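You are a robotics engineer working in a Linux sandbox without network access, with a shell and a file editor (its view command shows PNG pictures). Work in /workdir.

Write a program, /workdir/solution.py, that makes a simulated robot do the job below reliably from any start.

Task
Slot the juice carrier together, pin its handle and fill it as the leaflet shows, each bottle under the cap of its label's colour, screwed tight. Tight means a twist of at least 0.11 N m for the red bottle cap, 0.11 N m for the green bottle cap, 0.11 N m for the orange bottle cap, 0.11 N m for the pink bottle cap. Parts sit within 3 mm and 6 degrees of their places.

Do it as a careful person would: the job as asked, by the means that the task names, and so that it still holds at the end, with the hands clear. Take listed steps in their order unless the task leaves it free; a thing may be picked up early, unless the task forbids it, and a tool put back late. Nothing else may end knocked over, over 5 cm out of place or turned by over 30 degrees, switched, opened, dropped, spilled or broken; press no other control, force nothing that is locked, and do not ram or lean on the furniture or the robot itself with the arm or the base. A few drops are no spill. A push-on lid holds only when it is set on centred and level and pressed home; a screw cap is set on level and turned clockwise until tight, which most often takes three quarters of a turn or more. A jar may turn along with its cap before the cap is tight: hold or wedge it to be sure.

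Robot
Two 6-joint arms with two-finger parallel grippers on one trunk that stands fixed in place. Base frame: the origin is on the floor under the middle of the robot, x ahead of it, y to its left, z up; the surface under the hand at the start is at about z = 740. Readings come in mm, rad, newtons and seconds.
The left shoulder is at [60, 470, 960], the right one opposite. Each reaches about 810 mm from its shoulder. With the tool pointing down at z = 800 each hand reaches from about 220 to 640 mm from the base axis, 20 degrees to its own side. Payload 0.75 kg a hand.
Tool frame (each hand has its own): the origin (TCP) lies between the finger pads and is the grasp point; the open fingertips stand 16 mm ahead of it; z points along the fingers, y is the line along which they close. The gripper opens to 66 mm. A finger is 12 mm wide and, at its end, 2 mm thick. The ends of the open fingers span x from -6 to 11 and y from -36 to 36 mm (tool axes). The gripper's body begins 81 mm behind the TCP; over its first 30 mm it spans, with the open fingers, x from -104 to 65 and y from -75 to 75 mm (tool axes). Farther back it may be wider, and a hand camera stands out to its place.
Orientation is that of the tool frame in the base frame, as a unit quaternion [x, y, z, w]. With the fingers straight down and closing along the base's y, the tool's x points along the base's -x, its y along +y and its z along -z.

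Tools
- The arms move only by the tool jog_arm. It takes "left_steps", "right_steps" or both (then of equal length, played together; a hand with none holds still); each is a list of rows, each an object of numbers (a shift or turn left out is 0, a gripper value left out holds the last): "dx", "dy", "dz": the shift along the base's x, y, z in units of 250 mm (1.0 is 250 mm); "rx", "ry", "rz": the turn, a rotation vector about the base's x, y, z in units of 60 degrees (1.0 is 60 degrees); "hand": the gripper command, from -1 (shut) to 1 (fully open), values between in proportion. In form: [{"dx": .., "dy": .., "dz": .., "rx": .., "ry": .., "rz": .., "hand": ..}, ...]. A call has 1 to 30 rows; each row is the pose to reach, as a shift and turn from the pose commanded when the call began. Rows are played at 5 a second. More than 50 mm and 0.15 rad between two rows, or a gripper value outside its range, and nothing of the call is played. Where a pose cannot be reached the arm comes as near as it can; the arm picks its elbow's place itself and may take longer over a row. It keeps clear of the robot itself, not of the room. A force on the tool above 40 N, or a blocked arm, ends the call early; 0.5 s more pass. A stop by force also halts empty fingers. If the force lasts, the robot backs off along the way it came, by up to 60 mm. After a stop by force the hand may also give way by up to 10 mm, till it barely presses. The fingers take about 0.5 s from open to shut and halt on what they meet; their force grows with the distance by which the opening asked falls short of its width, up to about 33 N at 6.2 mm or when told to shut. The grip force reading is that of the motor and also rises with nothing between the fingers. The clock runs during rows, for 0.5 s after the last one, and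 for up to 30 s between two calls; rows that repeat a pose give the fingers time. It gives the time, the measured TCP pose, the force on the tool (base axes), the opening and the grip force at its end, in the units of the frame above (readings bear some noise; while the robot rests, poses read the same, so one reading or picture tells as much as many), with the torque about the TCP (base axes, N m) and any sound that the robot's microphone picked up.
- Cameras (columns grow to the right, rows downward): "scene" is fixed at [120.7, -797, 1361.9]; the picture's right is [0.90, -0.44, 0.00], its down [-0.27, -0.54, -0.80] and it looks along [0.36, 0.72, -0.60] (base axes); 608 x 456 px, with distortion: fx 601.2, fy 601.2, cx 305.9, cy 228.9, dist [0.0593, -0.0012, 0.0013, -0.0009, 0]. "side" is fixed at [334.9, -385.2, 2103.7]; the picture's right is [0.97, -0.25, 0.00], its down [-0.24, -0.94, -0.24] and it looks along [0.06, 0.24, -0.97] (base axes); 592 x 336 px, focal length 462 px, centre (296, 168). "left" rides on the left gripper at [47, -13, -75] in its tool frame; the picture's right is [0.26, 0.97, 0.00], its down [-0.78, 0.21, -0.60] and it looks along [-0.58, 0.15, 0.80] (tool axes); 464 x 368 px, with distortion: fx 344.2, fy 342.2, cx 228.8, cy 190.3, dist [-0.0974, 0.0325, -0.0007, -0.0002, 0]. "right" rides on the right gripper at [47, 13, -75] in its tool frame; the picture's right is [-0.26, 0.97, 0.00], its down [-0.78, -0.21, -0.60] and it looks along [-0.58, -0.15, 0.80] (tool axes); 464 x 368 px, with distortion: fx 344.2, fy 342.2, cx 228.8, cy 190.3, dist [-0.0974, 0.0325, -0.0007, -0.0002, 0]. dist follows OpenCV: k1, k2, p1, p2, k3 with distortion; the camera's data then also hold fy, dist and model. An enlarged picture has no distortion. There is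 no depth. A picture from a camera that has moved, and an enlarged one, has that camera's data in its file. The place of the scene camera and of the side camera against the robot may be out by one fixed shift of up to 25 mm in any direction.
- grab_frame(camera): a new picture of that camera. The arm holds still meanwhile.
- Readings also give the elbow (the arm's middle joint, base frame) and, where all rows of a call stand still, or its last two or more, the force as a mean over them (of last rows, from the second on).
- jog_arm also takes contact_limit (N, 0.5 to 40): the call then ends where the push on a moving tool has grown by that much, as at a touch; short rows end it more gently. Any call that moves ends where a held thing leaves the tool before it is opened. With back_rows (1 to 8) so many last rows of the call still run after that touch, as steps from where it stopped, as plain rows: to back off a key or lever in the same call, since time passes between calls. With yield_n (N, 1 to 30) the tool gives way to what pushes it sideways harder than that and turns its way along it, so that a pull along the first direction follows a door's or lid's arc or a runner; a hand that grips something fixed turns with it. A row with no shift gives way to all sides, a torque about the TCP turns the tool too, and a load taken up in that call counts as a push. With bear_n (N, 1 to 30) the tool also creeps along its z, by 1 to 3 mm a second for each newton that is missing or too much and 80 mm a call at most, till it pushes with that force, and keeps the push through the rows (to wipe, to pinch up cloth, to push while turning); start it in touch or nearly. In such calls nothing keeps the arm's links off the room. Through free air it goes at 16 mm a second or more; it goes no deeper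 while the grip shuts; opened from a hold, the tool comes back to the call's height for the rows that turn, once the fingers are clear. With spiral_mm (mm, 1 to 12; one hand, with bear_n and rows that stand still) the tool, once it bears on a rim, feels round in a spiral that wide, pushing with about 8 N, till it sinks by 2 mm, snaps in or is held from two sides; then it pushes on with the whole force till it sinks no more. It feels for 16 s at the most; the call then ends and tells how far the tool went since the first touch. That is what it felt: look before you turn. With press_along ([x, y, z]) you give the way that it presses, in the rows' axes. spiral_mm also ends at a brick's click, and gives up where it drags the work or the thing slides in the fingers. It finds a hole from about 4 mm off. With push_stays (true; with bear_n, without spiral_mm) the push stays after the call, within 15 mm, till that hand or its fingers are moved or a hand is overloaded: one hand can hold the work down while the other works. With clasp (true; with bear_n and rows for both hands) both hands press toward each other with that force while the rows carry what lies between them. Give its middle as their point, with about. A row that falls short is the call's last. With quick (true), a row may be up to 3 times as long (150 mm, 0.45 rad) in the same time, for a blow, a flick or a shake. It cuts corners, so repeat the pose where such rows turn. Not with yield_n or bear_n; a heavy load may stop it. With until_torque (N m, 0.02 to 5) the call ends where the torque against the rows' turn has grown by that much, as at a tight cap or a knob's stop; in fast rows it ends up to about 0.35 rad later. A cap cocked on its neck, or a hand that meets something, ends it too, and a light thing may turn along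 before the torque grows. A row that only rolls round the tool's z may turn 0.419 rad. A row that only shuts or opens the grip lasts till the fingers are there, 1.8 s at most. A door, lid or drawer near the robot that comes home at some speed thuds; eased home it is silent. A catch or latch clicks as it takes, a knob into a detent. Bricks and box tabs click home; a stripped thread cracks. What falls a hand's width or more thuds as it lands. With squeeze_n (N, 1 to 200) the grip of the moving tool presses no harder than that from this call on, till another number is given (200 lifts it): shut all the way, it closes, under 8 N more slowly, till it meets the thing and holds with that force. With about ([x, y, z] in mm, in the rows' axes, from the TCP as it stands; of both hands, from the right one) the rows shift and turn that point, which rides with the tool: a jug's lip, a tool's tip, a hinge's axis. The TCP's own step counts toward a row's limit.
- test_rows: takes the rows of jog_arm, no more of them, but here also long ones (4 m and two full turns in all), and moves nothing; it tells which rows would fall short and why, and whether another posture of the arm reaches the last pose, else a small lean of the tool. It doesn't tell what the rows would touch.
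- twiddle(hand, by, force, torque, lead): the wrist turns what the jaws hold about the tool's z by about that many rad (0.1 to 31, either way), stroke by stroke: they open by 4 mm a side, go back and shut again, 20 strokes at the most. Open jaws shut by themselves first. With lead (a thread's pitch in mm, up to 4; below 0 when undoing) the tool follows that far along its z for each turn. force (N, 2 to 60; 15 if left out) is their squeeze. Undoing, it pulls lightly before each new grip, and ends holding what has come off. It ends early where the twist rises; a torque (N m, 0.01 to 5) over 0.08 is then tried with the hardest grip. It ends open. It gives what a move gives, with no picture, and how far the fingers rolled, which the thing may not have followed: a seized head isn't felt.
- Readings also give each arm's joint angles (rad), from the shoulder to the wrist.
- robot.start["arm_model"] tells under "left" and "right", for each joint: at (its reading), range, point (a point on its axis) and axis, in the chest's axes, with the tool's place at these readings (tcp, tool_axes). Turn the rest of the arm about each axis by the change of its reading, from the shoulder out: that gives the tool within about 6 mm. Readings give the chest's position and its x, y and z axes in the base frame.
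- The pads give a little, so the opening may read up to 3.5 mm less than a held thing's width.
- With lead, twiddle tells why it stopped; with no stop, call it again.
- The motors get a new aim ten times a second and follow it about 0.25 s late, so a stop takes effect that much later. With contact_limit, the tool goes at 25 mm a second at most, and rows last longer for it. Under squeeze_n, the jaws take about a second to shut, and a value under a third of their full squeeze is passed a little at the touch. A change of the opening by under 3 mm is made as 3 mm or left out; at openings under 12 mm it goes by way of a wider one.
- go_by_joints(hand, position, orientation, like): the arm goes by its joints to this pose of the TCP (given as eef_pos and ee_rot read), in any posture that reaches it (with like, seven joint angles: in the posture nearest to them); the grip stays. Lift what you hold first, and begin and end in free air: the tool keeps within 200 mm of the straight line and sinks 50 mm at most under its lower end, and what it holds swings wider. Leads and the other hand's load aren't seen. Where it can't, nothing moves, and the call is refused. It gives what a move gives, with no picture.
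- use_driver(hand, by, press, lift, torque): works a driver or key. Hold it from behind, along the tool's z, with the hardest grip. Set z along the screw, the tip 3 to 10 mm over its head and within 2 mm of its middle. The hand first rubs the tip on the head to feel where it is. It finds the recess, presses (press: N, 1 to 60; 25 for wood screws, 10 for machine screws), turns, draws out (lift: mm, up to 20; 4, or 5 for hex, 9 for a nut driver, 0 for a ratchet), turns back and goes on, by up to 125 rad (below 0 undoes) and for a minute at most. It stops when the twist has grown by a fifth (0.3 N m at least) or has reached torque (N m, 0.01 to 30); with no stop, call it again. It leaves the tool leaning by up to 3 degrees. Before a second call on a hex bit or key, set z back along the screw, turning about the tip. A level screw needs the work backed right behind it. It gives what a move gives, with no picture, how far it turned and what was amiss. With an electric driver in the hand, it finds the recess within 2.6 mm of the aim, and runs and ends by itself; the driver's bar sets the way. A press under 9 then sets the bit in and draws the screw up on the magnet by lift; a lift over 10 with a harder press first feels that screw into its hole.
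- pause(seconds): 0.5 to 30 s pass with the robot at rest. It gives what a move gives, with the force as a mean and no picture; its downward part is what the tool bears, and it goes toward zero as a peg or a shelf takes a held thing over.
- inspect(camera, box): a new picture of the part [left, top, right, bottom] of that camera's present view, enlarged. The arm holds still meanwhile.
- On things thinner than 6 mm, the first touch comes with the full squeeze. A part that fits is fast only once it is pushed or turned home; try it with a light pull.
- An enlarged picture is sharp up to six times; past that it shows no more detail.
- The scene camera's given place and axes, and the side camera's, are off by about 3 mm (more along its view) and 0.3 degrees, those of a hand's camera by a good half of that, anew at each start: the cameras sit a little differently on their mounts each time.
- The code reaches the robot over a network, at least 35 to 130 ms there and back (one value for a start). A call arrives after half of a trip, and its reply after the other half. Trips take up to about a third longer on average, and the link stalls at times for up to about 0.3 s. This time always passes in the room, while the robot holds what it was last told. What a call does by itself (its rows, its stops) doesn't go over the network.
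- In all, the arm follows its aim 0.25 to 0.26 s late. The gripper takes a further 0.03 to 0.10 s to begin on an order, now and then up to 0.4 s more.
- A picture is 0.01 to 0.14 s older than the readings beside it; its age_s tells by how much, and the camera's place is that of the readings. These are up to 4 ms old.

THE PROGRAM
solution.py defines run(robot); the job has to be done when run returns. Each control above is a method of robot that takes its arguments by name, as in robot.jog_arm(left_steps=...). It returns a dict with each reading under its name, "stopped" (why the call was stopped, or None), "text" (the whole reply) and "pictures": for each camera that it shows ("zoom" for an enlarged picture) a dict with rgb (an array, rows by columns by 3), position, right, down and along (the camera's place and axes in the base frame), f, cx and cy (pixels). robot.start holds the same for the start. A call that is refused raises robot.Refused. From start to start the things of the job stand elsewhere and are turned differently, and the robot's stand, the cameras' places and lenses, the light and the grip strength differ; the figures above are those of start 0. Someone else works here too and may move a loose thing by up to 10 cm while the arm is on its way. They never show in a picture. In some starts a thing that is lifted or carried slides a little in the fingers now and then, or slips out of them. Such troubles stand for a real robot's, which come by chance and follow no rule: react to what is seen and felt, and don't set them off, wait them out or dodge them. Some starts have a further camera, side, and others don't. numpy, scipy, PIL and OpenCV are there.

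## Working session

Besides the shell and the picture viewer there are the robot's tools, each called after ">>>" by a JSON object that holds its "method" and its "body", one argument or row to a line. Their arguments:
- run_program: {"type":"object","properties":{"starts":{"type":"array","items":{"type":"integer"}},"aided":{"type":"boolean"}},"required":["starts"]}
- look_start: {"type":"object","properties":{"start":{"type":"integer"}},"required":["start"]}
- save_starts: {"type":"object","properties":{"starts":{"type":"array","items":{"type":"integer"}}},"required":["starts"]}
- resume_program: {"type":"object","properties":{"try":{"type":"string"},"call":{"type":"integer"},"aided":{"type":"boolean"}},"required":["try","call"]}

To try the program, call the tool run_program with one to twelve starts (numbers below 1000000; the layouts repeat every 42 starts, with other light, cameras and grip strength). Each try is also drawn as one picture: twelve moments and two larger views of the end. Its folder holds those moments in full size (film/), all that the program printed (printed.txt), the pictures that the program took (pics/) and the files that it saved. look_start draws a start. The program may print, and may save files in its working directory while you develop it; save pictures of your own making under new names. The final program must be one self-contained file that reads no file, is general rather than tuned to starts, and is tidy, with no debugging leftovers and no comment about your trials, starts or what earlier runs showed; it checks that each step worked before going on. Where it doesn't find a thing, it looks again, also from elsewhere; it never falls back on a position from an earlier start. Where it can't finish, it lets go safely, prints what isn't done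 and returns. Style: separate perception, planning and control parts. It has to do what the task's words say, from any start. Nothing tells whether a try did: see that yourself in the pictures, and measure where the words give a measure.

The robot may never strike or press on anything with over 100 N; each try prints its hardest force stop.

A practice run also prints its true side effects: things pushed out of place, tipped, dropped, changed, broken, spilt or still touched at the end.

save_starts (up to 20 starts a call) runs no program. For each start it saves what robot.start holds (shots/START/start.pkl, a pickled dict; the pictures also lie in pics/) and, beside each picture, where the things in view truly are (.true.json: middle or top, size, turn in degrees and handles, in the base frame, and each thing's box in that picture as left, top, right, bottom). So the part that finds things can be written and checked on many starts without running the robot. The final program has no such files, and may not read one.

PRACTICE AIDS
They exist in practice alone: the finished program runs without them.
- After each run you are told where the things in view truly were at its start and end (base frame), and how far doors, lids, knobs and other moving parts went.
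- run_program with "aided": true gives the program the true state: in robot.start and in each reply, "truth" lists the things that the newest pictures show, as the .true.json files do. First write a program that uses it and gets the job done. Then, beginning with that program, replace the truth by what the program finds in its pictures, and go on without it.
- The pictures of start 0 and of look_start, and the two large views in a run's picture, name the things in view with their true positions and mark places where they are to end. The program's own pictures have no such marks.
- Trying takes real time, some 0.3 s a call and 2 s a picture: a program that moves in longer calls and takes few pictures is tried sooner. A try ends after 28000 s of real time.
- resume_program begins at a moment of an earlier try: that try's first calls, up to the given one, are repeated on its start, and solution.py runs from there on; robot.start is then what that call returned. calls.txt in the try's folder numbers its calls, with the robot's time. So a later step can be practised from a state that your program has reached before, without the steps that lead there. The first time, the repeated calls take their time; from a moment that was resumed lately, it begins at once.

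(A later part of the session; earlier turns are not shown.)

```bash
cd /workdir && sed -n 1,330p src/e_plan.py
```

```text
from d_find import *
# ======================================================================== planning

PAD = 2.0               # tool x of the middle of the finger pads
TIP = 16.0              # tool z of the fingertips
APPROACH = 45.0         # length of the last straight stretch to a grasp
BLOCKED = 4.0           # cost of having to move a loose thing out of the way
THICKNESS = {'cross': 6, 'side': 6, 'handle': 6, 'pin': 16, 'bottle': 26, 'cap': 30, 'floor': 2 * FORK_Y}


class Scene:
    """What stands on the table, as last seen."""

    def __init__(self, things, front, left):
        self.things, self.front, self.left = things, front, left
        # Only as far as the things of the job stand is the table known to be bare.
        self.right = min(thing.T[1, 3] for thing in things if thing.kind not in ('stranger', 'leaflet')) - 20
        self.carrier = things[0]
        self.cargo = []

    def fixed(self, but=()):
        return solids([thing for thing in self.things if not thing.loose], but)

    def loose(self, but=()):
        return [thing for thing in self.things if thing.loose and thing not in but]

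    def solids(self, but=()):
        return solids(self.things, but)

    def move_carrier(self, T):
        for thing in self.cargo:
            thing.T = T @ inv(self.carrier.T) @ thing.T
        self.carrier.T = T

    def move(self, thing, T):
        if thing is self.carrier:
            self.move_carrier(T)
        thing.T = T

    def load(self, thing):
        """Notes that a thing is now in the carrier and goes where that goes."""
        thing.loose = False
        self.cargo.append(thing)

    def build_in(self, thing, place):
        """Makes a thing that is home a part of the carrier."""
        self.things.remove(thing)
        self.cargo.remove(thing)
        self.carrier.shape = self.carrier.shape.plus(thing.shape, place)

    def first(self, kind, colour=None):
        return next(thing for thing in self.things if (thing.kind, thing.colour) == (kind, colour))


def clearance(parts, poses, obstacles, enough=20.0):
    """Least distance from obstacles of solids that ride at each of the poses, up to enough."""
    shape, poses = poses.shape[:-2], poses.reshape(-1, 4, 4)
    R, p = poses[:, :3, :3], poses[:, :3, 3]
    least = np.full(len(poses), float(enough))
    for part in parts:
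        centres = R @ part.centre + p
        for obstacle in obstacles:
            near = np.flatnonzero((obstacle.distance(centres) < part.radius + enough) & (least > -3))
            if not len(near):
                continue
            normals = obstacle.planes[:, :3] @ R[near]
            offsets = (p[near] @ obstacle.planes[:, :3].T + obstacle.planes[:, 3])[..., None]
            close = (normals @ part.corners.T + offsets).min(2).max(1) < least[near]
            near, normals, offsets = near[close], normals[close], offsets[close]
            edges = (normals @ part.points.T + offsets).max(1).min(1) - part.growth
            corners = part.distance((obstacle.corners - p[near, None]) @ R[near]).min(1) - obstacle.growth
            least[near] = np.minimum(least[near], np.minimum(edges, corners))
    return least.reshape(shape)


def height_of(parts, poses):
    """How far the lowest corner of the solids is above the table."""
    return np.min([(poses[..., 2, :3] @ part.corners.T).min(-1) - part.growth for part in parts], 0) \
        + poses[..., 2, 3] - TABLE


def risk(chain, poses, width, fixed, loose):
    """Cost of having the gripper at each pose: strain, narrow gaps, and loose things in the way."""
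    parts = gripper(width)
    cost = np.where(height_of(parts, poses) > 1, chain.strain(poses), np.inf)
    ok = np.isfinite(cost)
    room, elbow_room = clearance(parts, poses[ok], fixed, 12), clearance(parts, poses[ok], loose, 15)
    cost[ok] += np.where(room > -1, 2 * np.exp(-room / 2.5), np.inf) + BLOCKED * np.exp(-(elbow_room - 3).clip(0) / 3)
    return cost


def in_the_way(parts, poses, things, margin):
    return [thing for thing in things if clearance(parts, poses, thing.hulls(), margin).min() < margin]


def grip_at(point, tilt, flip, beyond, azimuth=0.0):
    """Tool pose, in a thing's frame, with the pads on a point and the fingertips somewhat beyond it."""
    return shift(point) @ pointing(azimuth, tilt * DEG, flip * np.pi) @ shift(-PAD, 0, beyond - TIP)


def grips(kind):
    """The ways to hold a kind of thing, and their costs.  The fingers close along the thing's y."""
    points, tilts, beyond = {
        'cross': ([(s, 0, WALL - 9) for s in (-26, 26)], (0, 10, 20, 30, 40), 9),
        'side': ([(s, 0, WALL - 7) for s in (-32, -25, -18)], (0, 15, 25, 30, 35, 40), 7),
        'handle': ([(s, 0, HANDLE_TOP - 9) for s in (-22, 0)], (0, 15, 30, 45), 12),
        'pin': ([(0, 0, 2)], (-30, -15, 0, 15, 30, 45), 5),
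        'bottle': ([(0, 0, BOTTLE_TOP - 7)], (0, 12, 20, 28, 36, 45), 6),
        'cap': ([(0, 0, 9)], (0, 12, 20, 28, 36, 45), 5)}[kind]
    options = list(itertools.product(points, tilts, (0, 1)))
    return (np.array([grip_at(point, tilt, flip, beyond) for point, tilt, flip in options]),
            np.array([(tilt / 42) ** 2 + (point[0] / 70) ** 2 + .15 * flip for point, tilt, flip in options]))


def likenesses(kind):
    """The turns about its upright axis that leave a thing the same."""
    count = 16 if kind in ROUND else 1 if kind == 'pin' else 2
    return np.array([spin(Z * 2 * np.pi * k / count) for k in range(count)])


class Berth:
    """Where a thing is to go and the way there.

    Stations are (distance, pose of the thing against its goal), from the goal outward.
    The thing may be let go at the first few of them.  Nearer than the mouth, it may touch.
    """

    def __init__(self, goals, stations, stops=1, mouth=0.0, costs=0.0):
        self.goals, self.costs = np.reshape(goals, (-1, 4, 4)), np.ravel(costs)
        self.distances, self.offsets = np.array([d for d, _ in stations]), np.array([T for _, T in stations])
        self.stops, self.mouth = stops, mouth
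        self.grips = None           # the only grips that will do, where it matters

    @staticmethod
    def from_above(goals, heights, **options):
        return Berth(goals, [(height, shift(0, 0, height)) for height in heights], **options)

    def offset(self, distance):
        k = np.clip(np.searchsorted(self.distances, distance) - 1, 0, len(self.distances) - 2)
        near, far = self.distances[k:k + 2]
        return between(self.offsets[k], self.offsets[k + 1], (distance - near) / (far - near))


def berth_for(kind, host, place):
    """The berth of a part at its place in the carrier, or of a cap on its bottle."""
    goal = host @ place
    if kind == 'pin':
        goal = goal @ shift(-PIN_SHORT, 0, 0) @ rolled(place, PIN_ROLL)
        berth = Berth(goal, [(d, shift(-d, 0, 0)) for d in (0, 7, 14, 23)], mouth=PIN_SHAFT - PIN_SHORT)
        berth.grips = PIN_GRIP[None], np.zeros(1)
        return berth
    mouth = 8 if kind in ('cross', 'cap') else WALL
    heights = {'side': (0, 6, 12, 17, 30, 45)}.get(kind, (0, mouth / 2, mouth)) + (mouth + 13,)
    return Berth.from_above(goal, heights, stops=4 if kind == 'side' else 1, mouth=mouth)


Transfer = collections.namedtuple('Transfer', 'cost side grip likeness opening lean goal turn short blockers')


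def approaches(kind):
    """Openings of the fingers round a thing, sideways leans that keep them off its neighbours, and their costs."""
    plain = [(THICKNESS[kind] + play, 0.0, cost) for play, cost in ((16, 0), (10, .15), (6, .4))]
    leans = {'side': [(12, 6, .7)], 'pin': [(28, 12, .8), (28, 24, 1.4)]}.get(kind, [])
    return plain + [(width, way * lean * DEG, cost) for width, lean, cost in leans for way in (-1, 1)]


def leaning(kind, angle):
    """A lean of the hand about the upper edge of a side board, or about a pin."""
    if kind == 'pin':
        return shift(0, 0, 7 * abs(angle)) @ spin(X * angle)
    return shift(0, 0, WALL - 10) @ spin(X * angle) @ shift(0, 0, 10 - WALL)


def pick_path(tools):
    return np.array([tools @ shift(0, 0, -back) for back in (0, 15, 30, APPROACH)] + [shift(0, 0, 25) @ tools])


def pick_costs(scene, chain, thing, holds):
    """For each likeness of a thing and each grip: the cost of taking it, and the approach for that."""
    frames = (thing.T @ likenesses(thing.kind))[:, None]
    fixed, loose = scene.fixed([thing]), solids(scene.loose([thing]))
    costs = np.array([risk(chain, pick_path(frames @ leaning(thing.kind, lean) @ holds), width, fixed, loose).max(0)
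                      + extra for width, lean, extra in approaches(thing.kind)])
    return costs.min(0), costs.argmin(0)


def plan_transfer(scene, chains, thing, berth):
    """The best way to take a thing to a berth in one grip, or None."""
    holds, hold_costs = berth.grips or grips(thing.kind)
    turns = likenesses(thing.kind)
    stations = (berth.goals[:, None] @ berth.offsets[:, None, None] @ turns).reshape(len(berth.offsets), -1, 4, 4)
    goal_costs = np.repeat(berth.costs + np.zeros(len(berth.goals)), len(turns))
    release = THICKNESS[thing.kind] + 6
    fixed, loose = scene.fixed([thing]), scene.loose([thing])
    best = None
    for side, chain in chains.items():
        picks, ways = pick_costs(scene, chain, thing, holds)
        for g in np.argsort(picks.min(0) + hold_costs):
            k = picks[:, g].argmin()
            if not picks[k, g] + hold_costs[g] < (best.cost if best else np.inf):
                break
            path = stations @ holds[g]
            held = risk(chain, path, THICKNESS[thing.kind], fixed, solids(loose))
            costs = np.maximum(np.maximum.accumulate(held[::-1])[::-1][:berth.stops],
                               risk(chain, pick_path(path[:berth.stops])[:3], release, fixed, solids(loose)).max(0))
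            costs = costs + .05 * berth.distances[:berth.stops, None] + goal_costs
            stop, j = np.unravel_index(costs.argmin(), costs.shape)
            cost = picks[k, g] + hold_costs[g] + costs[stop, j]
            if cost < (best.cost if best else np.inf):
                opening, lean, _ = approaches(thing.kind)[ways[k, g]]
                tool = thing.T @ turns[k] @ leaning(thing.kind, lean) @ holds[g]
                blockers = in_the_way(gripper(opening), pick_path(tool), loose, 3.5)
                blockers += [t for t in in_the_way(gripper(release), path[stop:, j], loose, 3.5) if t not in blockers]
                best = Transfer(cost, side, holds[g], turns[k], opening, lean, berth.goals[j // len(turns)],
                                turns[j % len(turns)], berth.distances[stop], blockers)
    return best


def plan_parking(scene, chains, thing, takers, keep_out=(), grip=None, count=10):
    """A berth on free parts of the table from where one of the takers can fetch a thing with ease."""
    is_pin = thing.kind == 'pin'
    places = grid((scene.front + 40, 700), (scene.right, scene.left - 45), 14, np.arange(12 if is_pin else 1) * np.pi / 6)
    poses = np.array([flat(*place, TABLE + 8 * is_pin) for place in places])
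    middles = (poses @ [12 * is_pin, 0, 0, 1])[:, :3]
    room = np.full(len(places), np.inf)
    for hulls, spare in [(keep_out, 10)] + [(other.hulls(), 18) for other in scene.things if other is not thing]:
        for hull in hulls:
            tall = 18 * (hull.corners[:, 2].max() > TABLE + 45) + 10 * (thing.kind == 'bottle')
            for z in (10, 45):
                room = np.minimum(room, hull.distance(middles * [1, 1, 0] + (TABLE + z) * Z) - 20 - spare - tall)
    places, poses, middles, room = (values[room > 0] for values in (places, poses, middles, room))
    holds, turns = grips(thing.kind)[0], likenesses(thing.kind)[::2]
    fixed, loose = scene.fixed([thing]), solids(scene.loose([thing]))
    givers = [(chain, holds[np.isfinite(pick_costs(scene, chain, thing, holds)[0]).any(0)]) for chain in chains.values()]
    giving = np.min([chain.strain(poses[:, None, None] @ turns[::2, None] @ usable[::3]).min((1, 2), initial=np.inf)
                     for chain, usable in givers], 0)
    tools = poses[:, None] @ turns @ (holds[4] if grip is None else grip)
    taking = np.min([chains[side].strain(tools).min(1) for side in takers], 0)
    costs = giving + taking + np.exp(-room / 20) + np.linalg.norm(middles - thing.T[:3, 3], axis=1) / 600
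    rows = np.argsort(costs)[:min(400, np.isfinite(costs).sum())]
    costs[rows] += np.min([risk(chains[side], tools[rows], THICKNESS[thing.kind] + 10, fixed, loose).min(1)
                           for side in takers], 0) - taking[rows]
    found = peaks(places[rows], 1 / costs[rows], 0, 20, count)
    goals = [flat(*place, TABLE + 8 * is_pin) for place, _ in found]
    return goals and Berth.from_above(goals, (0, 15, 35), costs=[1 / score for _, score in found])


Reach = collections.namedtuple('Reach', 'cost side choice blockers')


def plan_reach(scene, chains, paths, widths, costs, but=()):
    """The best of several ways, each a row of tool poses with the fingers that wide, and its arm; or None."""
    fixed, loose, best = scene.fixed(but), scene.loose(but), None
    for side, chain in chains.items():
        totals = costs + np.max([risk(chain, paths[:, k], width, fixed, solids(loose))
                                 for k, width in enumerate(widths)], 0)
        if totals.min() < (best.cost if best else np.inf):
            blockers = in_the_way(gripper(max(widths)), paths[totals.argmin()], loose, 3.5)
            best = Reach(totals.min(), side, totals.argmin(), blockers)
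    return best


def tap_paths(board):
    """Ways to bring the shut fingertips down on the higher end of a board."""
    x = 26 * np.sign(board.T[2, 0] + 1e-9) * (board.kind == 'cross' or abs(board.T[2, 0]) > DEG)
    top = apply(board.T, [x, 0, HANDLE_TOP if board.kind == 'handle' else WALL])
    options = list(itertools.product((-1, 1), (0, 15, 30), (0, 1)))
    tools = np.array([grip_at(top, tilt, flip, 0, yaw_of(board.T) + way * np.pi / 2) for way, tilt, flip in options])
    return (np.array([[shift(0, 0, height) @ tool for height in (40, 15, 0)] for tool in tools]),
            np.array([(tilt / 25) ** 2 for _, tilt, _ in options]))


# ------------------------------------------------------------------------ pins

PIN_SHORT = 13.0        # how far a pin still sticks out when the hand lets it go
PIN_ROLL = 19 * DEG     # the roll that keeps the fingers clear of the boards meanwhile
PIN_GRIP = grip_at((-2, 0, 3), 10, 0, 5)
PIN_SPAN = 2 * FORK_Y + PIN_HEAD        # over the fork and the head of a pin that is home
SQUEEZES = [(20, 0), (30, 0), (42, 0), (30, 1), (42, 1)]       # tilt and flip of the tool


def rolled(place, angle):
    """A roll of a pin that leans the hand on it away from the middle of the carrier."""
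    return spin(X * np.sign(place[0, 3]) * angle)


def squeezing(place, choice, middle, above):
    """Tool pose against the carrier with the fingers astride fork and pin, their tips above its axis."""
    tilt, flip = SQUEEZES[choice]
    return grip_at((place[0, 3], middle, PIN_Z), tilt, flip, -above, np.pi * (place[0, 3] > 0))


def squeeze_paths(place):
    """Ways to squeeze a pin home, against the carrier: paths, widths and costs."""
    paths = [[squeezing(place, choice, middle, above) for middle, above in ((-18, APPROACH), (-18, 20), (-18, 0), (-10, 4))]
             for choice in range(len(SQUEEZES))]
    return np.array(paths), (66, 66, 66, 52), np.array([(tilt / 45) ** 2 + .15 * flip for tilt, flip in SQUEEZES])


def square_paths(place):
    """The way to roll a pin that is home by its head, against the carrier: paths, widths and costs."""
    path = [place @ rolled(place, roll) @ grip_at((-2, 0, 3), 10, 0, 3) @ shift(0, 0, -back)
            for roll, back in ((PIN_ROLL, APPROACH), (PIN_ROLL, 15), (PIN_ROLL, 0), (2 * DEG, 0), (2 * DEG, 20))]
    return np.array([path]), (24, 24, 24, 17, 17), np.zeros(1)


# ------------------------------------------------------------------------ caps

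Stroke = collections.namedtuple('Stroke', 'cost side rim top start sweep')
CAP_SET = BOTTLE_TOP - 8        # height of a cap's rim above its bottle's foot when it is set on
CAP_DOWN = BOTTLE_TOP - 10      # and when it is screwed down
THREAD = 2.75 / (2 * np.pi)     # mm that it sinks per rad
RIM_OPENING, TOP_OPENING = 37.0, 22.0


def rim_grip(tilt, flip):
    return grip_at((0, 0, 8), tilt, flip, 8)


def top_grip(tilt, flip):
    """The lower corners of the fingertips on a cap's top."""
    return grip_at((4, 0, CAP_TOP + 6 * np.sin(tilt * DEG)), tilt, flip, 0)


def plan_strokes(scene, chains, bottle, cap):
    """The grips and the clockwise sweep with which a cap is best screwed down in its cell, or None."""
    step = 5 * DEG
    yaws = np.arange(72) * -step
    frames = np.array([flat(*bottle.T[:2, 3], yaw, bottle.T[2, 3] + CAP_DOWN) for yaw in yaws])
    fixed, loose = scene.fixed([bottle, cap]), solids(scene.loose([bottle, cap]))
```

```bash
cd /workdir && sed -n 330,600p src/e_plan.py
```

```text
    fixed, loose = scene.fixed([bottle, cap]), solids(scene.loose([bottle, cap]))
    best = None
    for side, tilt, flip in itertools.product(chains, (16, 22, 28, 34), (0, 1)):
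        tools = frames @ rim_grip(tilt, flip)
        costs = np.maximum(risk(chains[side], tools, RIM_OPENING, fixed, loose),
                           chains[side].strain(tools @ shift(0, 0, -APPROACH)))
        rolls = chains[side].solve(tools)[:, 5]
        for length in range(4, 15):
            windows = (np.arange(72)[:, None] + np.arange(length + 1)) % 72
            total = costs[windows].max(1) + 12 / length + (tilt / 35) ** 2 + .2 * flip
            total[~(np.ptp(rolls[windows], axis=1) < 2.5)] = np.inf
            if total.min() < (best.cost if best else np.inf):
                best = Stroke(total.min(), side, rim_grip(tilt, flip), top_grip(tilt, flip), yaws[total.argmin()],
                              length * step)
    return best


# ------------------------------------------------------------------------ where to work

def job_cost(scene, chains, sites, options):
    """For each site, the least cost of a job; an option is (side, tool poses against the carrier, cost)."""
    best = np.full(len(sites), np.inf)
    corners = np.vstack([hull.corners for hull in PALM])
    walls = [thing.hulls()[0] for thing in scene.things if thing.kind in ('stand', 'leaflet')]
    for side, tools, cost in sorted(options, key=lambda option: option[2]):
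        rows = np.flatnonzero(best > cost + .05)
        costs = cost + chains[side].strain(sites[rows, None] @ tools).max(1)
        rows, costs = rows[costs < best[rows]], costs[costs < best[rows]]
        points = np.vstack([apply(T, corners) for T in tools]) @ sites[rows, :3, :3].swapaxes(1, 2)
        room = np.min([wall.distance(points + sites[rows, None, :3, 3]).min(1) for wall in walls], 0)
        best[rows] = np.minimum(best[rows], costs + np.where(room > 4, 2 * np.exp(-room / 8), np.inf))
    return best


def board_options(scene, chains, board, place):
    holds, costs = grips(board.kind)
    berth = berth_for(board.kind, np.eye(4), place)
    options = []
    for side, chain in chains.items():
        picks = np.minimum(pick_costs(scene, chain, board, holds)[0].min(0), np.inf) + costs
        options += [(side, berth.goals[0] @ turn @ berth.offsets[[0, -1]] @ holds[g], picks[g] - picks.min())
                    for g in np.argsort(picks)[:10] if np.isfinite(picks[g]) for turn in likenesses(board.kind)]
    return options


def pin_options(place):
    """The three jobs at a pin: starting it, squeezing it home, and rolling it square."""
    berth = berth_for('pin', np.eye(4), place)
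    jobs = [[(side, berth.goals[0] @ berth.offsets[[0, -1]] @ PIN_GRIP, 0.0) for side in SIDES]]
    for paths, _, costs in (squeeze_paths(place), square_paths(place)):
        jobs.append([(side, path[[0, -2]], cost - costs.min()) for side in SIDES for path, cost in zip(paths, costs)])
    return jobs


def cell_options(chains, place, things):
    """The ends of a stroke on the cap in a cell; an arm that cannot reach the things needs them handed over."""
    options = []
    for side, chain in chains.items():
        handed = sum(not np.isfinite(chain.strain(t.T @ likenesses(t.kind) @ grips(t.kind)[0][6])).any() for t in things)
        for tilt, flip in itertools.product((22, 34), (0, 1)):
            ends = [place @ flat(0, 0, yaw * DEG, CAP_SET + up) @ rim_grip(tilt, flip)
                    for yaw, up in ((-24, 0), (24, 0), (0, 60))]
            options.append((side, np.array(ends), .8 * handed + (tilt - 22) / 25 + .2 * flip))
    return options


def footprint(margin):
    return [block((-102 - margin, 102 + margin), (-68 - margin, 68 + margin), (0, 60), 12)]


def site_room(scene, sites):
    """Distance of the carrier at each site from the things that have to stay and from the table's edges."""
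    corners = footprint(0)[0].corners @ sites[..., :3, :3].swapaxes(-1, -2) + sites[..., None, :3, 3]
    edges = np.minimum(corners[..., 0].min(-1) - scene.front, scene.left - corners[..., 1].max(-1))
    stay = solids([thing for thing in scene.things if thing.kind in ('rack', 'leaflet', 'stranger')])
    return np.minimum(edges, clearance(footprint(0), sites, stay, 30))


def crowding(scene, sites, margin):
    """For each loose thing, at which sites it would be in the way."""
    return {thing: clearance(footprint(0), sites, thing.hulls(), 80) < (margin if thing.kind == 'bottle' else 10)
            for thing in scene.loose()}


def rank_sites(scene, chains, now, later, margin):
    """Sites for the carrier, the best first, with their costs; the present site is among them.

    The jobs of now have to be within reach.  Each group of later jobs had better be, or it costs another move.
    """
    here = scene.carrier.T
    places = grid((scene.front + 75, 560), (-260, 200), 16, yaw_of(here) + np.arange(24) * 15 * DEG)
    sites = np.array([flat(*place) for place in places])
    sites = np.concatenate([[here], sites[site_room(scene, sites) > 13]])
    costs = np.zeros(len(sites))
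    for options in now:
        costs += job_cost(scene, chains, sites, options)
        sites, costs = sites[np.isfinite(costs)], costs[np.isfinite(costs)]
    for group in later:
        extra = np.minimum(sum(job_cost(scene, chains, sites, options) for options in group), 99)
        costs += np.minimum(extra - extra.min(initial=.6 * len(group)), 1.5)
    shifts = np.linalg.norm(sites[:, :3, 3] - here[:3, 3], axis=1)
    turns = np.abs(wrap(np.arctan2(sites[:, 1, 0], sites[:, 0, 0]) - yaw_of(here)))
    costs += (shifts + turns > 1e-6) * (1.3 + shifts / 250 + turns / 1.5 + .7 * sum(crowding(scene, sites, margin).values()))
    return [(sites[k], costs[k]) for k in np.argsort(costs)]


Drag = collections.namedtuple('Drag', 'cost side grip sites blockers')


def carrier_grips(by_handle):
    """Grips on the handle, or else on a fork."""
    if by_handle:
        holds, costs = grips('handle')
        return np.concatenate(HANDLE_PLACE @ likenesses('handle')[:, None] @ holds), np.tile(costs, 2)
    options = list(itertools.product((-FORK_X, FORK_X), range(4), (0, 20, 35, 48), (0, 1)))
    return (np.array([grip_at((x, 0, FORK_TOP - 11), tilt, flip, 9, k * np.pi / 2) for x, k, tilt, flip in options]),
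            np.array([(tilt / 50) ** 2 + .2 * (k % 2) + .15 * flip for _, k, tilt, flip in options]))


def drag_ways(here, site):
    """Ways over the table from one site to another, each as poses at most 12 mm and 6 degrees apart."""
    start = np.r_[here[:2, 3], yaw_of(here)]
    change = np.r_[site[:2, 3] - here[:2, 3], wrap(yaw_of(site) - yaw_of(here))]
    detours = [(0, 0)] + [(r * np.cos(a), r * np.sin(a)) for r in (35, 70) for a in np.arange(8) * np.pi / 4]
    for (first, last), detour in itertools.product(((.5, .5), (0, 0), (1, 1), (.2, .8)), detours):
        vias = [start + np.r_[change[:2] * share + detour, change[2] * turned]
                for share, turned in ((first, .5 * (first == .5)), (last, 1 - .5 * (first == .5)))]
        corners = [start] + vias + [start + change]
        legs = [np.linspace(a, b, int(np.ceil(np.abs((b - a) / [9, 9, .1]).max())) + 1)[1:]
                for a, b in zip(corners, corners[1:])]
        yield np.array([flat(*place) for place in np.vstack([[start]] + legs)])


def plan_drag(scene, chains, site, by_handle, margin):
    """A drag of the carrier to a site, or as far towards it as one grip goes; None where there is no way."""
    holds, hold_costs = carrier_grips(by_handle)
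    width = 20 if by_handle else 38
    ways = []
    for sites in drag_ways(scene.carrier.T, site):
        room = site_room(scene, sites)
        if (room > np.minimum(room[0] - 1 + np.arange(len(sites)), 9)).all():
            blockers = [thing for thing, at in crowding(scene, sites, 14).items() if at.any()]
            blockers += [thing for thing, at in crowding(scene, site[None], margin).items() if at[0] and thing not in blockers]
            ways.append((len(sites) / 25 + .7 * len(blockers), sites, blockers))
    best = None
    fixed, loose = scene.fixed([scene.carrier]), scene.loose()
    for way_cost, sites, blockers in sorted(ways, key=lambda way: way[0])[:4]:
        rest = [thing for thing in loose if thing not in blockers]
        for side, chain in chains.items():
            tools = sites[:, None] @ holds
            costs = risk(chain, tools, width, fixed, solids(rest))
            costs[0] = risk(chain, pick_path(tools[0]), width, fixed, solids(rest)).max(0)
            costs[1:][~(np.abs(np.diff(chain.solve(tools), axis=0)).max(-1) < .5)] = np.inf
            undone = 1 - np.arange(len(sites)) / max(len(sites) - 1, 1)
            costs = np.maximum.accumulate(costs) + hold_costs + way_cost + (2 * (undone > 0) + 6 * undone)[:, None]
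            costs[:min(4, len(sites) - 1)] = np.inf
            end, g = np.unravel_index(costs.argmin(), costs.shape)
            if costs[end, g] < (best.cost if best else np.inf):
                swept = np.concatenate([pick_path(tools[0, g]), tools[:end + 1, g]])
                best = Drag(costs[end, g], side, holds[g], sites[:end + 1], blockers + in_the_way(gripper(width), swept, rest, 4))
    return best


# ------------------------------------------------------------------------ routes and viewpoints

def raised(chain, q, height):
    """Joints with the tool higher up, and nearer to the shoulder if need be."""
    T = chain.tool(q)
    inward = unit((chain.shoulder - T[:3, 3]) * [1, 1, 0])
    for back in (0, 20, 45, 80):
        higher = shift(Z * height + inward * back) @ T
        if np.isfinite(chain.strain(higher)) and np.abs(chain.solve(higher) - q).max() < 1.2:
            return chain.solve(higher)
    return q


def joint_line(chain, a, b, step):
    """Joint angles from a (left out) to b, with the tool moving by about a step or less between them."""
    sweep = np.abs(b - a) @ [450, 450, 400, 150, 200, 100]
    tools = [chain.tool(q) for q in np.linspace(a, b, int(sweep / 150) + 2)]
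    longest = max(max(gap(A, B), 260 * np.linalg.norm(untwist(inv(A) @ B)[3:])) for A, B in zip(tools, tools[1:]))
    return np.linspace(a, b, int(longest * (len(tools) - 1) / step) + 2)[1:]


def plan_route(chain, start, end, parts, obstacles, rest):
    """Corners, in joint angles, of a way that keeps the solids of the hand clear; None if there is none."""
    lifts = [(0, 0), (30, 30), (70, 0), (0, 70), (70, 70), (130, 50), (50, 130), (130, 130), (200, 120), (120, 200)]
    ways = [[raised(chain, start, a), raised(chain, end, b)] for a, b in lifts]
    ways += [[raised(chain, start, h), raised(chain, (start + end) / 2, 2 * h), raised(chain, end, h)] for h in (50, 110)]
    ways += [[raised(chain, start, h), rest, raised(chain, end, h)] for h in (0, 70, 150)]
    best, best_slack = None, -12
    for vias in ways:
        corners = [start]
        for q in vias + [end]:
            if np.abs(q - corners[-1]).max() > 1e-6:
                corners.append(q)
        line = [start] + [q for a, b in zip(corners, corners[1:]) for q in joint_line(chain, a, b, 14)]
        poses = np.array([chain.tool(q) for q in line])
        room = np.minimum(clearance(parts, poses, obstacles, 22), height_of(parts, poses))
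        travel = np.r_[0, np.cumsum(np.linalg.norm(np.diff(poses[:, :3, 3], axis=0), axis=1))]
        need = np.minimum(np.minimum(room[0] + .15 * travel, room[-1] + .15 * (travel[-1] - travel)) - 1.5, 20)
        slack = (room - need).min()
        if slack >= 0:
            return corners[1:]
        if slack > best_slack and room.min() > min(room[0], room[-1], 5) - 2:
            best, best_slack = corners[1:], slack
    return best


def viewpoints(chain, target, distances, obstacles):
    """Tool poses, well within reach and clear of things, from which the hand's camera sees a point; their strain."""
    outward = np.arctan2(*(target - chain.shoulder)[1::-1])
    poses = np.array([chain.looking_at(target, outward + azimuth * DEG, tilt * DEG, distance, roll * DEG)
                      for azimuth in range(-100, 101, 20) for tilt in (-30, -12, 6, 24, 42)
                      for distance in distances for roll in (-45, 0, 45)])
    poses = poses[(chain.strain(poses) < .9) & (height_of(gripper(66), poses) > 45)]
    poses = poses[clearance(gripper(66), poses, obstacles, 35) >= 35]
    return poses, chain.strain(poses)


def plan_view(chain, target, points, radius, obstacles, sights=()):
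    """The tool pose from which most of the points are seen, across the lines of sight that there are already."""
    poses, strain = viewpoints(chain, target, max(3.2 * radius, 200) * np.array([1, 1.35, 1.8]), obstacles)
    eyes = (poses @ chain.mount)[:, :3, 3]
    near = [hull for hull in obstacles if hull.distance(target) < 450]
    worth = np.exp(-.4 * strain) * np.linalg.norm(eyes - target, axis=1) ** -.4
    for sight in sights:
        worth *= .25 + np.linalg.norm(np.cross(unit(target - eyes), sight), axis=1)
    best, best_worth = None, 0
    for k in np.argsort(-worth)[:120]:
        if worth[k] > best_worth:
            seen = worth[k] * np.mean(~hidden(points, eyes[k], near)) ** 1.5
            if seen > best_worth:
                best, best_worth = poses[k], seen
    return best


def plan_calibration(chain, target, count):
    """Joint angles, as unlike each other as can be, from which the hand's camera sees a point from well above."""
    poses, _ = viewpoints(chain, target, (290, 360, 430), [])
    poses = poses[(height_of(gripper(66), poses) > 185) & (poses[:, 0, 3] < 560)]
    joints, chosen = chain.solve(poses), []
    apart = -np.linalg.norm(joints - joints.mean(0), axis=1)
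    while len(chosen) < min(count, len(joints)):
        chosen.append(joints[apart.argmax()])
        apart = np.min([np.linalg.norm((joints - q) * [2, 2, 1.5, 1, 1, .5], axis=1) for q in chosen], 0)
    return chosen


def takers_of(scene, chains, thing, berth):
    """The arms that reach a berth."""
    holds = (berth.grips or grips(thing.kind))[0]
    tools = (berth.goals[0] @ berth.offsets[[0, -1], None] @ likenesses(thing.kind))[:, :, None] @ holds
    costs = {side: risk(chain, tools, THICKNESS[thing.kind], scene.fixed([thing]), []).max(0).min()
             for side, chain in chains.items()}
    return [side for side in chains if costs[side] < min(costs.values()) + 1]


def plan_rest(chain, eyes):
    """Joint angles of the folded arm that least hide the table from the fixed cameras."""
    points = np.c_[grid((250, 600), (-350, 300), 50)[:, :2], np.full(8 * 14, TABLE + 20)]
    postures = [np.array([waist, -.75, 2.26, 0, 1.41, 0]) for waist in (.4, 0, .8, -.5, 1.2, -1)]
    covered = [sum(hidden(points, eye, arm_solids(chain, q, 66)).sum() for eye in eyes) + 2 * k
               for k, q in enumerate(postures)]
    return postures[np.argmin(covered)]
```

```bash
cd /workdir && cat src/d_find.py; cat t5.py; tail -60 runs/028_start21/log.txt | cut -c1-260
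```

```text
from c_vision import *
# ======================================================================== perception: finding things

WORK_AREA = ((170, 820), (-600, 420))
# The least share of its edges that a thing has to show.
MATCH = {'floor': .72, 'cross': .65, 'side': .65, 'handle': .65, 'pin': .55, 'bottle': .5, 'cap': .5}


def grid(xs, ys, step, yaws=(0,)):
    """Places (x, y, yaw) all over a rectangle."""
    axes = [np.arange(low, high + .01, step) for low, high in (xs, ys)]
    return np.stack(np.meshgrid(*axes, yaws, indexing='ij'), -1).reshape(-1, 3)


def around(T, reach):
    return [(centre - reach, centre + reach) for centre in T[:2, 3]]


def mirrored(*points):
    return [(x * s, y * t, z) for x, y, z in points for s in (1, -1) for t in (1, -1)]


def both_sides(*points):
    return [(x, y * s, z) for x, y, z in points for s in (1, -1)]


def template(kind, colour=None):
    """Patches of (colour, weight, points) that tell a thing; round things face the camera with their x."""
    return {
        'floor': [('brown', 1, [(26, 0, DECK)] + mirrored((88, 54, DECK), (26, 54, DECK), (66, 25, DECK))),
                  ('brown', -1, mirrored((118, 30, DECK), (70, 86, DECK), (20, 86, DECK)))],
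        'rack': [('red', .6, [(0, 34, 45)] + [(x, y, 52) for x in (-50, 0, 50) for y in (17, 51)]),
                 ('wood', .2, [(x, y, 60) for x in (-26, 26) for y in (-85, -51, -17)]),
                 ('wood', .2, [(x, 85, z) for x, z in ((-50, 80), (50, 80), (0, 90), (0, 135))]),
                 ('red', -.5, [(x, y, 50) for x in (-85, 85) for y in (17, 51)])],
        'bottle': [(colour, 1, [(16, 0, 72), (19, 0, 63), (19, 0, 10)] + both_sides((10, 11, 72), (13, 13, 62))),
                   (colour, -.5, both_sides((0, 28, 30), (0, 28, 65)) + [(32, 0, 0)]),
                   ('vivid', -.7, [(0, 0, BOTTLE_TOP), (13, 0, 89)])],
        'cap': [(colour, 1, [(0, 0, CAP_TOP)] + mirrored((8, 8, CAP_TOP)) + [(15, 0, 6)]),
                (colour, -1.3, both_sides((0, 23, 8), (18, 18, 0), (-17, 17, CAP_TOP)) + [(-24, 0, CAP_TOP)])],
        'pin': [('red', 1, [(0, 0, 8)] + mirrored((3, 3, 10))),
                ('red', -1.3, both_sides((0, 18, 8), (14, 14, 0), (-14, 14, 16)) + [(-20, 0, 16)])],
        'shaft': [('wood', 1, [(x, 0, 8) for x in (24, 16, 20, 28, 32, 35)]),
                  ('wood', -1, both_sides((20, 8, 8), (30, 8, 8)))],
        'stranger': [('vivid', 1, [(0, 0, z) for z in (50, 10, 30, 70, 85)]),
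                     ('vivid', -.3, both_sides((0, 32, 30), (0, 34, 70)))],
    }[kind]


def patch_points(places, points, eye=None):
    """Points of a patch at each of many places; given an eye, the patch faces it."""
    x, y, yaw = places.T[:, :, None]
    if eye is not None:
        yaw = np.arctan2(eye[1] - y, eye[0] - x)
    u, v, z = np.array(points, float).T
    return np.stack(np.broadcast_arrays(x + u * np.cos(yaw) - v * np.sin(yaw),
                                        y + u * np.sin(yaw) + v * np.cos(yaw), TABLE + z), -1)


def votes(views, places, patches, others=(), facing=False, sceptic=.7):
    """How well the colours at each place bear a template out, over the views that show the place."""
    def colours(view, rows, colour, points):
        points = patch_points(places[rows], points, view.T[:3, 3] if facing else None)
        return sample(view.colour(colour), view.pixels(points)).mean(1)

    everywhere, (colour, _, points) = np.arange(len(places)), patches[0]
    hints = sum(colours(view, everywhere, colour, points[:1]) for view in views)
    rows = np.flatnonzero(hints > min(1.2, .2 * len(views)))
    total, count = np.zeros(len(places)), np.full(len(places), sceptic)
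    for view in views:
        first = patch_points(places[rows], points[:1], view.T[:3, 3] if facing else None)[:, 0]
        seen = rows[view.sees(first, others)]
        total[seen] += sum(weight * colours(view, seen, name, patch) for name, weight, patch in patches)
        count[seen] += 1
    return total / count


def peaks(places, scores, least, apart, most):
    """The best places that lie apart from each other, with their scores."""
    found, scores = [], scores.copy()
    while len(found) < most and len(scores) and scores.max() > least:
        best = scores.argmax()
        found.append((places[best], scores[best]))
        scores[np.linalg.norm(places[:, :2] - places[best, :2], axis=1) < apart] = -1
    return found


def solids(things, but=()):
    return [hull for thing in things if thing not in but for hull in thing.hulls()]


def refine(views, thing, others, reach=4.0):
    """Fits a thing that stands on the table to the edges near it; returns how well it matches."""
    turns = 0 if thing.kind in ROUND else reach * 1.5
    fit = Fit(thing.shape, thing.T, spread([reach, reach, .5], [0, 0, turns]))
    align(views, [fit], others, reach)
    thing.T = fit.T
    return fit.match


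def best_fitting(views, candidates, others, least):
    """Refines each candidate and gives the one that matches best, or None."""
    matches = [refine(views, thing, others) for thing in candidates]
    return candidates[np.argmax(matches)] if matches and max(matches) > least else None


def nearest_views(views, point, others, count=8):
    """The views that show a point, the sharpest first."""
    return sorted((v for v in views if v.sees(point[None], others)[0]), key=lambda v: -v.scale(point))[:count]


def find_floor(views, area=WORK_AREA, yaws=np.arange(12) * 15 * DEG):
    """Rough pose of the floor by its colour, up to half a turn, or None."""
    places = grid(*area, 10, yaws)
    found = peaks(places, votes(views, places, template('floor'), sceptic=.2), .25, 100, 1)
    return flat(*found[0][0]) if found else None


def label_side(views, T, others):
    """Positive where the floor's bright label is on its -y face, negative where it is on the other."""
    total, count = 0.0, 1.0
    middle = [(x, -68.3, z) for x in np.arange(-24, 37, 4) for z in (5.5, 8, 10.5)]
    ends = [(x * s, -68.3, z) for x in (52, 62, 72, 82) for s in (-1, 1) for z in (5.5, 8, 10.5)]
    for way, face in ((1, T), (-1, T @ spin(Z * np.pi))):
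        for view in views:
            centre = apply(face, middle).mean(0)
            height = -face[:3, 1] @ unit(view.T[:3, 3] - centre) * view.scale(centre) * DECK
            patches = [p[view.sees(p, others)] for p in (apply(face, middle), apply(face, ends))]
            if height > 4 and min(map(len, patches)) > 10:
                label, wood = (np.median(sample(view.image[..., 1], view.pixels(p))) for p in patches)
                weight = min(height / 10, 1)
                total, count = total + weight * way * np.clip((label - wood) / .2 - 1, -1, 1), count + weight
    return total / count


def find_rack(views, others):
    """The rack and its boards in their order, or None."""
    loaded = SHAPES['rack']
    for kind, place in RACK_PLACES:
        loaded = loaded.plus(SHAPES[kind], place)
    places = grid(*WORK_AREA, 12, np.arange(24) * 15 * DEG)
    candidates = []
    for place, _ in peaks(places, votes(views, places, template('rack'), others), .25, 40, 3):
        views = nearest_views(views, np.r_[place[:2], TABLE + 60], others)
        T = seek(views, loaded, flat(*place), [steps(20, 4), steps(20, 4), 0, 0, 0, steps(.2, .04)], others)
        candidates.append(Thing('rack', T, shape=loaded))
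    rack = best_fitting(views, candidates, others, .7)
    return rack and [Thing('rack', rack.T)] + [Thing(kind, rack.T @ place) for kind, place in RACK_PLACES]


def find_leaflet(views, others):
    shape, candidates = SHAPES['leaflet'], []
    for y in (-200, -60, 80, 220):
        T = seek(views, shape, flat(690, y), [steps(150, 10), steps(80, 10), 0, 0, 0, steps(.15, .05)], others)
        T = seek(views, shape, T, [steps(12, 3), steps(12, 3), 0, 0, 0, steps(.04, .02)], others)
        candidates.append(Thing('leaflet', T))
    return best_fitting(views, candidates, others, .6)


def find_table(views, things):
    """The x of the table's front edge and the y of its left edge; where unseen, as far as things stand."""
    corners = np.vstack([apply(thing.T, thing.shape.corners) for thing in things if thing.kind != 'leaflet'])
    (front, _, _), (_, left, _), (x, y, _) = corners.min(0), corners.max(0), np.median(corners, 0)
    edges, others = [], solids(things)
    for axis, places in enumerate([grid((front - 200, front), (y, y), 4),
                                   grid((x, x), (left, left + 200), 4, [-np.pi / 2])]):
        bands = [patch_points(places, [(u, v, 0) for v in np.arange(-200, 201, 40)]) for u in (10, -10)]
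        total, count = 0, 1.0
        for view in views:
            seen = np.all([view.sees(band.reshape(-1, 3), others).reshape(band.shape[:2]) for band in bands], 0)
            inner, outer = (sample(view.colour('plain'), view.pixels(band)) for band in bands)
            total, count = total + (seen * (inner - outer)).sum(1), count + seen.sum(1)
        score = np.convolve(total / count, np.ones(5) / 5, 'same')
        edges.append(places[score.argmax(), axis] if score.max() > .25 else (front, left)[axis])
    return edges


def find_pin(views, place, others):
    """The pin whose head lies at a place, turned the way that its shaft shows."""
    places = np.c_[np.tile(place[:2], (72, 1)), np.arange(72) * 5 * DEG]
    shaft = votes(views, places, template('shaft'), others)
    candidates = []
    for yaw in places[shaft.argmax(), 2] + np.arange(4) * np.pi / 2:
        T = flat(*place[:2], yaw, TABLE + 8)
        T = seek(views, SHAPES['pin'], T, [steps(4.5, 1.5), steps(4.5, 1.5), 0, 0, 0, steps(.3, .05)], others)
        candidates.append(Thing('pin', T))
    return best_fitting(views, candidates, others, 0)


def find_loose(views, kind, colour, others, area=WORK_AREA):
    """The likeliest bottle, cap or pin that stands on the table within an area, and how sure it is."""
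    places = grid(*area, 4)
    scores = votes(views, places, template(kind, colour), others, True)
    likely = np.flatnonzero(scores > .25)
    for hull in others:
        scores[likely[hull.distance(np.c_[places[likely, :2], np.full(len(likely), TABLE + 8)]) < 7]] = 0
    best = None, 0.0
    for place, score in peaks(places, scores, .25, 25, 3):
        near = nearest_views(views, np.r_[place[:2], TABLE + (70 if kind == 'bottle' else 12)], others, 6)
        thing = find_pin(near, place, others) if kind == 'pin' else Thing(kind, flat(*place), colour)
        sure = score * refine(near, thing, others) if thing and near else 0
        if sure > best[1]:
            best = thing, sure
    return best


def colour_at(views, thing, T, others, sceptic=.01):
    """How well the colours at a place bear a loose thing out."""
    return votes(views, np.r_[T[:2, 3], 0][None], template(thing.kind, thing.colour), others, True, sceptic)[0]


def locate(views, thing, others, reaches=(4.5, 16)):
    """Fits a thing near where it was last seen, seeking farther only while it matches badly."""
    leans = 1.2 if thing.kind in BOARDS or thing.kind in ROUND and not thing.loose else .3
    doubt = spread([3, 3, 1.2], [leans, leans if thing.kind in ROUND else .3, 0 if thing.kind in ROUND else 2])
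    best = None
    for reach in reaches:
        T = thing.T
        for span in [span for span in (reach, 16, 4.5) if span <= reach][reach in (16, 4.5):]:
            step, turn = max(span / 14, min(span / 3, 3)), 0 if thing.kind in ROUND else min(span / 100, .7)
            turns = steps(turn, step / 90) if reach > 5 else 0
            T = seek(views, thing.shape, T, [steps(span, step), steps(span, step), 0, 0, 0, turns], others)
        fit = Fit(thing.shape, T, doubt)
        align(views, [fit], others, 3)
        if best is None or fit.match > best.match + .04:
            best = fit
        if best.match > MATCH[thing.kind] + .15:
            break
    return best


def find_strangers(views, things):
    """Other upright things, which only have to be kept clear of."""
    places, others = grid(*WORK_AREA, 6), solids(things)
    points = np.c_[places[:, :2], np.full(len(places), TABLE + 12)]
    places = places[np.min([hull.distance(points) for hull in others], 0) > 30]
    scores = votes(views, places, template('stranger'), others, facing=True, sceptic=1.2)
    return [Thing('stranger', flat(*place)) for place, _ in peaks(places, scores, .62, 55, 8)]
from dbg import *
from e_plan import *
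import time,copy
def world(s):
    W=pickle.load(open(f'old/world{s}.pkl','rb'));th=[Thing(k,T,c) for k,T,c in W['things']]+[Thing('stand',flat(0,0))]
    return Scene(th,*W['table']),{h:Chain(h,W['errors'][h]) for h in SIDES}
def desc(p):
    if p is None: return 'NONE'
    G=p.grip;return f"{p.side[0]}{p.cost:.1f}"+(f"{'B'*len(p.blockers)}" if hasattr(p,'short') else f"w{p.sweep/DEG:.0f}" if hasattr(p,'sweep') else f"n{len(p.sites)}{'B'*len(p.blockers)}")
def move(sc,ch,now,later,h):
    R=rank_sites(sc,ch,now,later,25 if h else 45)
    if not R: print('NOSITE',end=' ');return
    site,c=R[0]
    if gap(site,sc.carrier.T)+abs(yaw_of(inv(site)@sc.carrier.T))<1e-6: return
    d=plan_drag(sc,ch,site,h,25 if h else 45);print('=>[%d %d %d]'%(*site[:2,3],yaw_of(site)/DEG),desc(d),end=' ')
    for b in d.blockers if d else []:
        be=plan_parking(sc,ch,b,list(SIDES),[h.moved(T) for T in list(d.sites[::3])+[site] for h in footprint(12)]);p=be and plan_transfer(sc,ch,b,be)
        if p: b.T=p.goal
        else: print('NOPARK',b,end=' ')
    sc.move_carrier(site)
def tr(sc,ch,b,be):
    p=plan_transfer(sc,ch,b,be)
    if p is None and b.loose:
        tk=takers_of(sc,ch,b,be);pk=tk and plan_parking(sc,ch,b,tk,(),be.grips and be.grips[0][0]);q=pk and plan_transfer(sc,ch,b,pk)
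        print('('+desc(q or None)+')',end='')
        if q: b.T=q.goal;p=plan_transfer(sc,ch,b,be)
    print(desc(p),end=' ')
if __name__=='__main__':
  for s in (map(int,sys.argv[1:]) if sys.argv[1:] else S12):
    sc,ch=world(s);t0=time.time();B=[t for t in sc.things if t.kind in BOARDS];PL=[p for _,p in BOARD_PLACES]
    now=[];s2=copy.copy(sc);s2.things=[t for t in sc.things if not t.loose]
    for b,p in zip(B,PL): now.append(board_options(s2,ch,b,p));s2.things.remove(b)
    pins=[pin_options(p) for p in PIN_PLACES];cells=lambda:[cell_options(ch,p,[t for t in sc.things if t.colour==c]) for c,p in CELLS.items()]
    T=sc.carrier.T;print(s,'[%d %d %d]'%(*T[:2,3],yaw_of(T)/DEG),end=' ');move(sc,ch,now,pins+[cells()],False)
    for b,pl in zip(B,PL): tr(sc,ch,b,berth_for(b.kind,sc.carrier.T,pl));sc.load(b);sc.build_in(b,pl)
    for k,(b,pl) in enumerate(zip([t for t in sc.things if t.kind=='pin'],PIN_PLACES)):
        print('|',end=' ');move(sc,ch,pins[k],pins[k+1:]+[cells()],True);tr(sc,ch,b,berth_for(b.kind,sc.carrier.T,pl));sc.load(b)
        for f in (squeeze_paths,square_paths):
            P,w,c=f(pl);r=plan_reach(sc,ch,sc.carrier.T@P,w,c,[b]);print(r and '<%s%.1f%s>'%(r.side[0],r.cost,'B'*len(r.blockers)),end=' ')
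        sc.build_in(b,pl)
    print('\n    ',end='');move(sc,ch,cells(),[],True)
    for kind in ROUND:
        for c,pl in CELLS.items():
            b=sc.first(kind,c);pl=pl@shift(0,0,CAP_SET*(kind=='cap'));tr(sc,ch,b,berth_for(kind,sc.carrier.T,pl));b.T=sc.carrier.T@pl;b.loose=False
            if kind=='cap': print(desc(plan_strokes(sc,ch,sc.first('bottle',c),b)),end=' ')
    print('%.0fs'%(time.time()-t0))
  TRUE rim 10 | off [-2.8  0.5] byaw 152.00 0 cap z 849.00 0 yaw 91.00 rel -61.00
  TRUE rim 11 | off [-2.8  0.5] byaw 150.00 0 cap z 849.00 0 yaw 51.00 rel -99.00
  TRUE rim 12 | off [-3.7 -0.1] byaw 149.00 0 cap z 849.00 0 yaw 11.00 rel -138.00
  TRUE rim 13 | off [-2.3  3.3] byaw 134.00 0 cap z 849.00 0 yaw -28.00 rel -162.00
  TRUE nudged [ -0.9   5.1 -85.5] | off [3.8 4.9] byaw 134.00 0 cap z 849.00 0 yaw -28.00 rel -162.00
#104 c1405 sight red cap right+scene m0.79/75 [0.1 2.3 -0.4 | 0.8 0.1 0.0] sd [0.4 0.4 0.6] colour 1
   wring 840.60 0.07 0.28 None [-0.   0.9 -1.8] [-3.4 -9.  28.2]
  TRUE top 18.0 842.3 | off [3.2 5.8] byaw 112.00 0 cap z 849.00 0 yaw -64.00 rel -176.00
#105 c1415 sight red cap right+scene m0.87/71 [-0.5 -0.3 -0.1 | 1.1 0.0 0.0] sd [0.2 0.4 0.5] colour 1
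   wring 840.65 0.01 0.30 None [ 0.3  0.4 -0.9] [ -5.8 -14.   27.6]
  TRUE top 18.0 841.3 | off [1.  5.5] byaw 81.00 0 cap z 849.00 0 yaw -99.00 rel -180.00
#106 c1424 sight red cap right+scene m0.90/70 [-1.3 -1.3 -0.6 | 1.1 0.2 0.0] sd [0.2 0.4 0.5] colour 1
   wring 840.80 0.05 0.23 None [ 1.1  0.6 -0.6] [ -5.8 -13.5  29.4]
  TRUE top 18.0 841.3 | off [-0.4  5.8] byaw 48.00 0 cap z 848.00 0 yaw -134.00 rel 178.00
#107 c1433 sight red cap right+scene m0.86/69 [-0.5 -1.5 -0.3 | 1.3 0.1 0.0] sd [0.2 0.4 0.5] colour 1
   wring 840.45 0.05 0.26 None [-0.7  1.2 -0.9] [ -7.9 -12.7  27.2]
  TRUE top 18.0 841.5 | off [-2.6  5.5] byaw 12.00 0 cap z 848.00 0 yaw -170.00 rel 178.00
#108 c1441 sight red cap right m0.92/60 [-1.8 -1.0 0.1 | 1.3 0.3 0.0] sd [0.3 0.4 0.5] colour 1
   wring 840.63 0.08 0.39 None [ 1.6 -0.4 -0.5] [ -4.8 -10.2  28.5]
  TRUE top 18.0 841.2 | off [-4.   5.7] byaw -24.00 0 cap z 848.00 0 yaw 155.00 rel 179.00
#109 c1450 sight red cap right+scene m0.89/71 [-0.6 -1.9 -0.3 | 1.1 0.5 0.0] sd [0.2 0.4 0.5] colour 1
   !c1457 jog_arm stopped in row 13 (right hand): the torque grew by the amount asked; the commanded pose is now the measured one ['stopped in row 13 (right hand): the torque grew by the amount asked; the commanded pose is now the measured one']
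   wring 840.64 -0.04 0.28 stopped in row 13 (right hand): the torque grew by [0.4 0.8 0.1] [3.4 6.7 3.9]
  TRUE top 18.0 841.3 | off [-4.8  5.2] byaw -53.00 0 cap z 848.00 0 yaw 125.00 rel 178.00
TIGHT True
#110 c1465 seat red cap right+scene m0.93/75 [0.3 -0.8 -1.2 | 1.0 1.1 -0.3] sd [0.2 0.2 0.2] m0.87/704 [-2.1 -0.3 1.2 | -0.0 0.0 -0.3] sd [0.1 0.1 0.1]
cap at [-4.8 -4.3 -1.3 | 0.6 1.3 33.8]
close_in miss [ 1.2 -3.   3.2]
  TRUE nudged [  6.4   0.9 -84.2] | off [ 4.1 -0.9] byaw -54.00 0 cap z 848.00 0 yaw 124.00 rel 178.00
#111 c1484 seat red cap right m0.87/53 [-4.4 1.3 1.1 | -1.9 0.0 0.1] sd [0.2 0.8 0.8] m0.85/326 [-0.2 -0.9 0.7 | -0.5 0.2 0.1] sd [0.1 0.2 0.2]
cap at [1.4 4.6 -1.2 | -1.2 0.9 -90.0]
close_in miss [-0.4 -0.1  2.4]
  TRUE nudged [ -4.2  -2.4 -84.3] | off [-1.7  2.4] byaw -54.00 0 cap z 848.00 0 yaw 124.00 rel 178.00
#112 c1503 seat red cap right m0.93/57 [1.9 -1.6 2.0 | -1.8 0.1 -0.0] sd [0.3 0.7 0.7] m0.83/331 [-0.1 0.4 0.8 | -0.5 0.3 0.0] sd [0.1 0.2 0.2]
cap at [-2.8 -1.4 -0.4 | -1.2 0.9 -90.0]
close_in miss [-0.3 -0.6  0.5]
  TRUE nudged [  2.8   0.4 -85.2] | off [2.1 0.2] byaw -55.00 0 cap z 848.00 0 yaw 124.00 rel 179.00
#113 c1519 seat red cap right m0.91/54 [-2.1 -0.0 0.6 | -1.8 0.3 0.0] sd [0.2 0.8 0.8] m0.86/338 [0.2 -0.2 1.0 | -0.4 0.2 0.0] sd [0.1 0.2 0.2]
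cap at [-0.6 2.7 -1.0 | -1.0 1.1 -90.0]
close_in miss [ 0.3 -0.2 -0.7]
  TRUE nudged [ -1.3  -1.9 -84.5] | off [ 2.7 -0.6] byaw -54.00 0 cap z 848.00 0 yaw 124.00 rel 178.00
== step 20 screwing the green cap tight call 1534 t 2146.2 real 1153
plan green cap (right 2.21 0.00 36 0.00 [])
#114 c1541 sight green cap right+scene m0.93/128 [-0.5 -0.3 1.0 | -0.1 -0.1 0.0] sd [0.2 0.2 0.7] colour 0.98
Traceback (most recent call last):
  File "solution.py", line 2763, in run
    try: step(*arguments)
         ~~~~^^^^^^^^^^^^
  File "solution.py", line 2657, in fit_cap
    arm = self.transfer(cap, lambda: berth_for('cap', bottle.T, shift(0, 0, CAP_SET)), bottle)
  File "solution.py", line 2515, in transfer
    elif self.take(thing, plan):
         ~~~~~~~~~^^^^^^^^^^^^^
  File "solution.py", line 2060, in take
    self.close_in(arm, tool(plan.lean))
    ~~~~~~~~~~~~~^^^^^^^^^^^^^^^^^^^^^^
  File "solution.py", line 2044, in close_in
    raise Trouble('the fingers met something on their way in')
<run_path>.Trouble: the fingers met something on their way in
```

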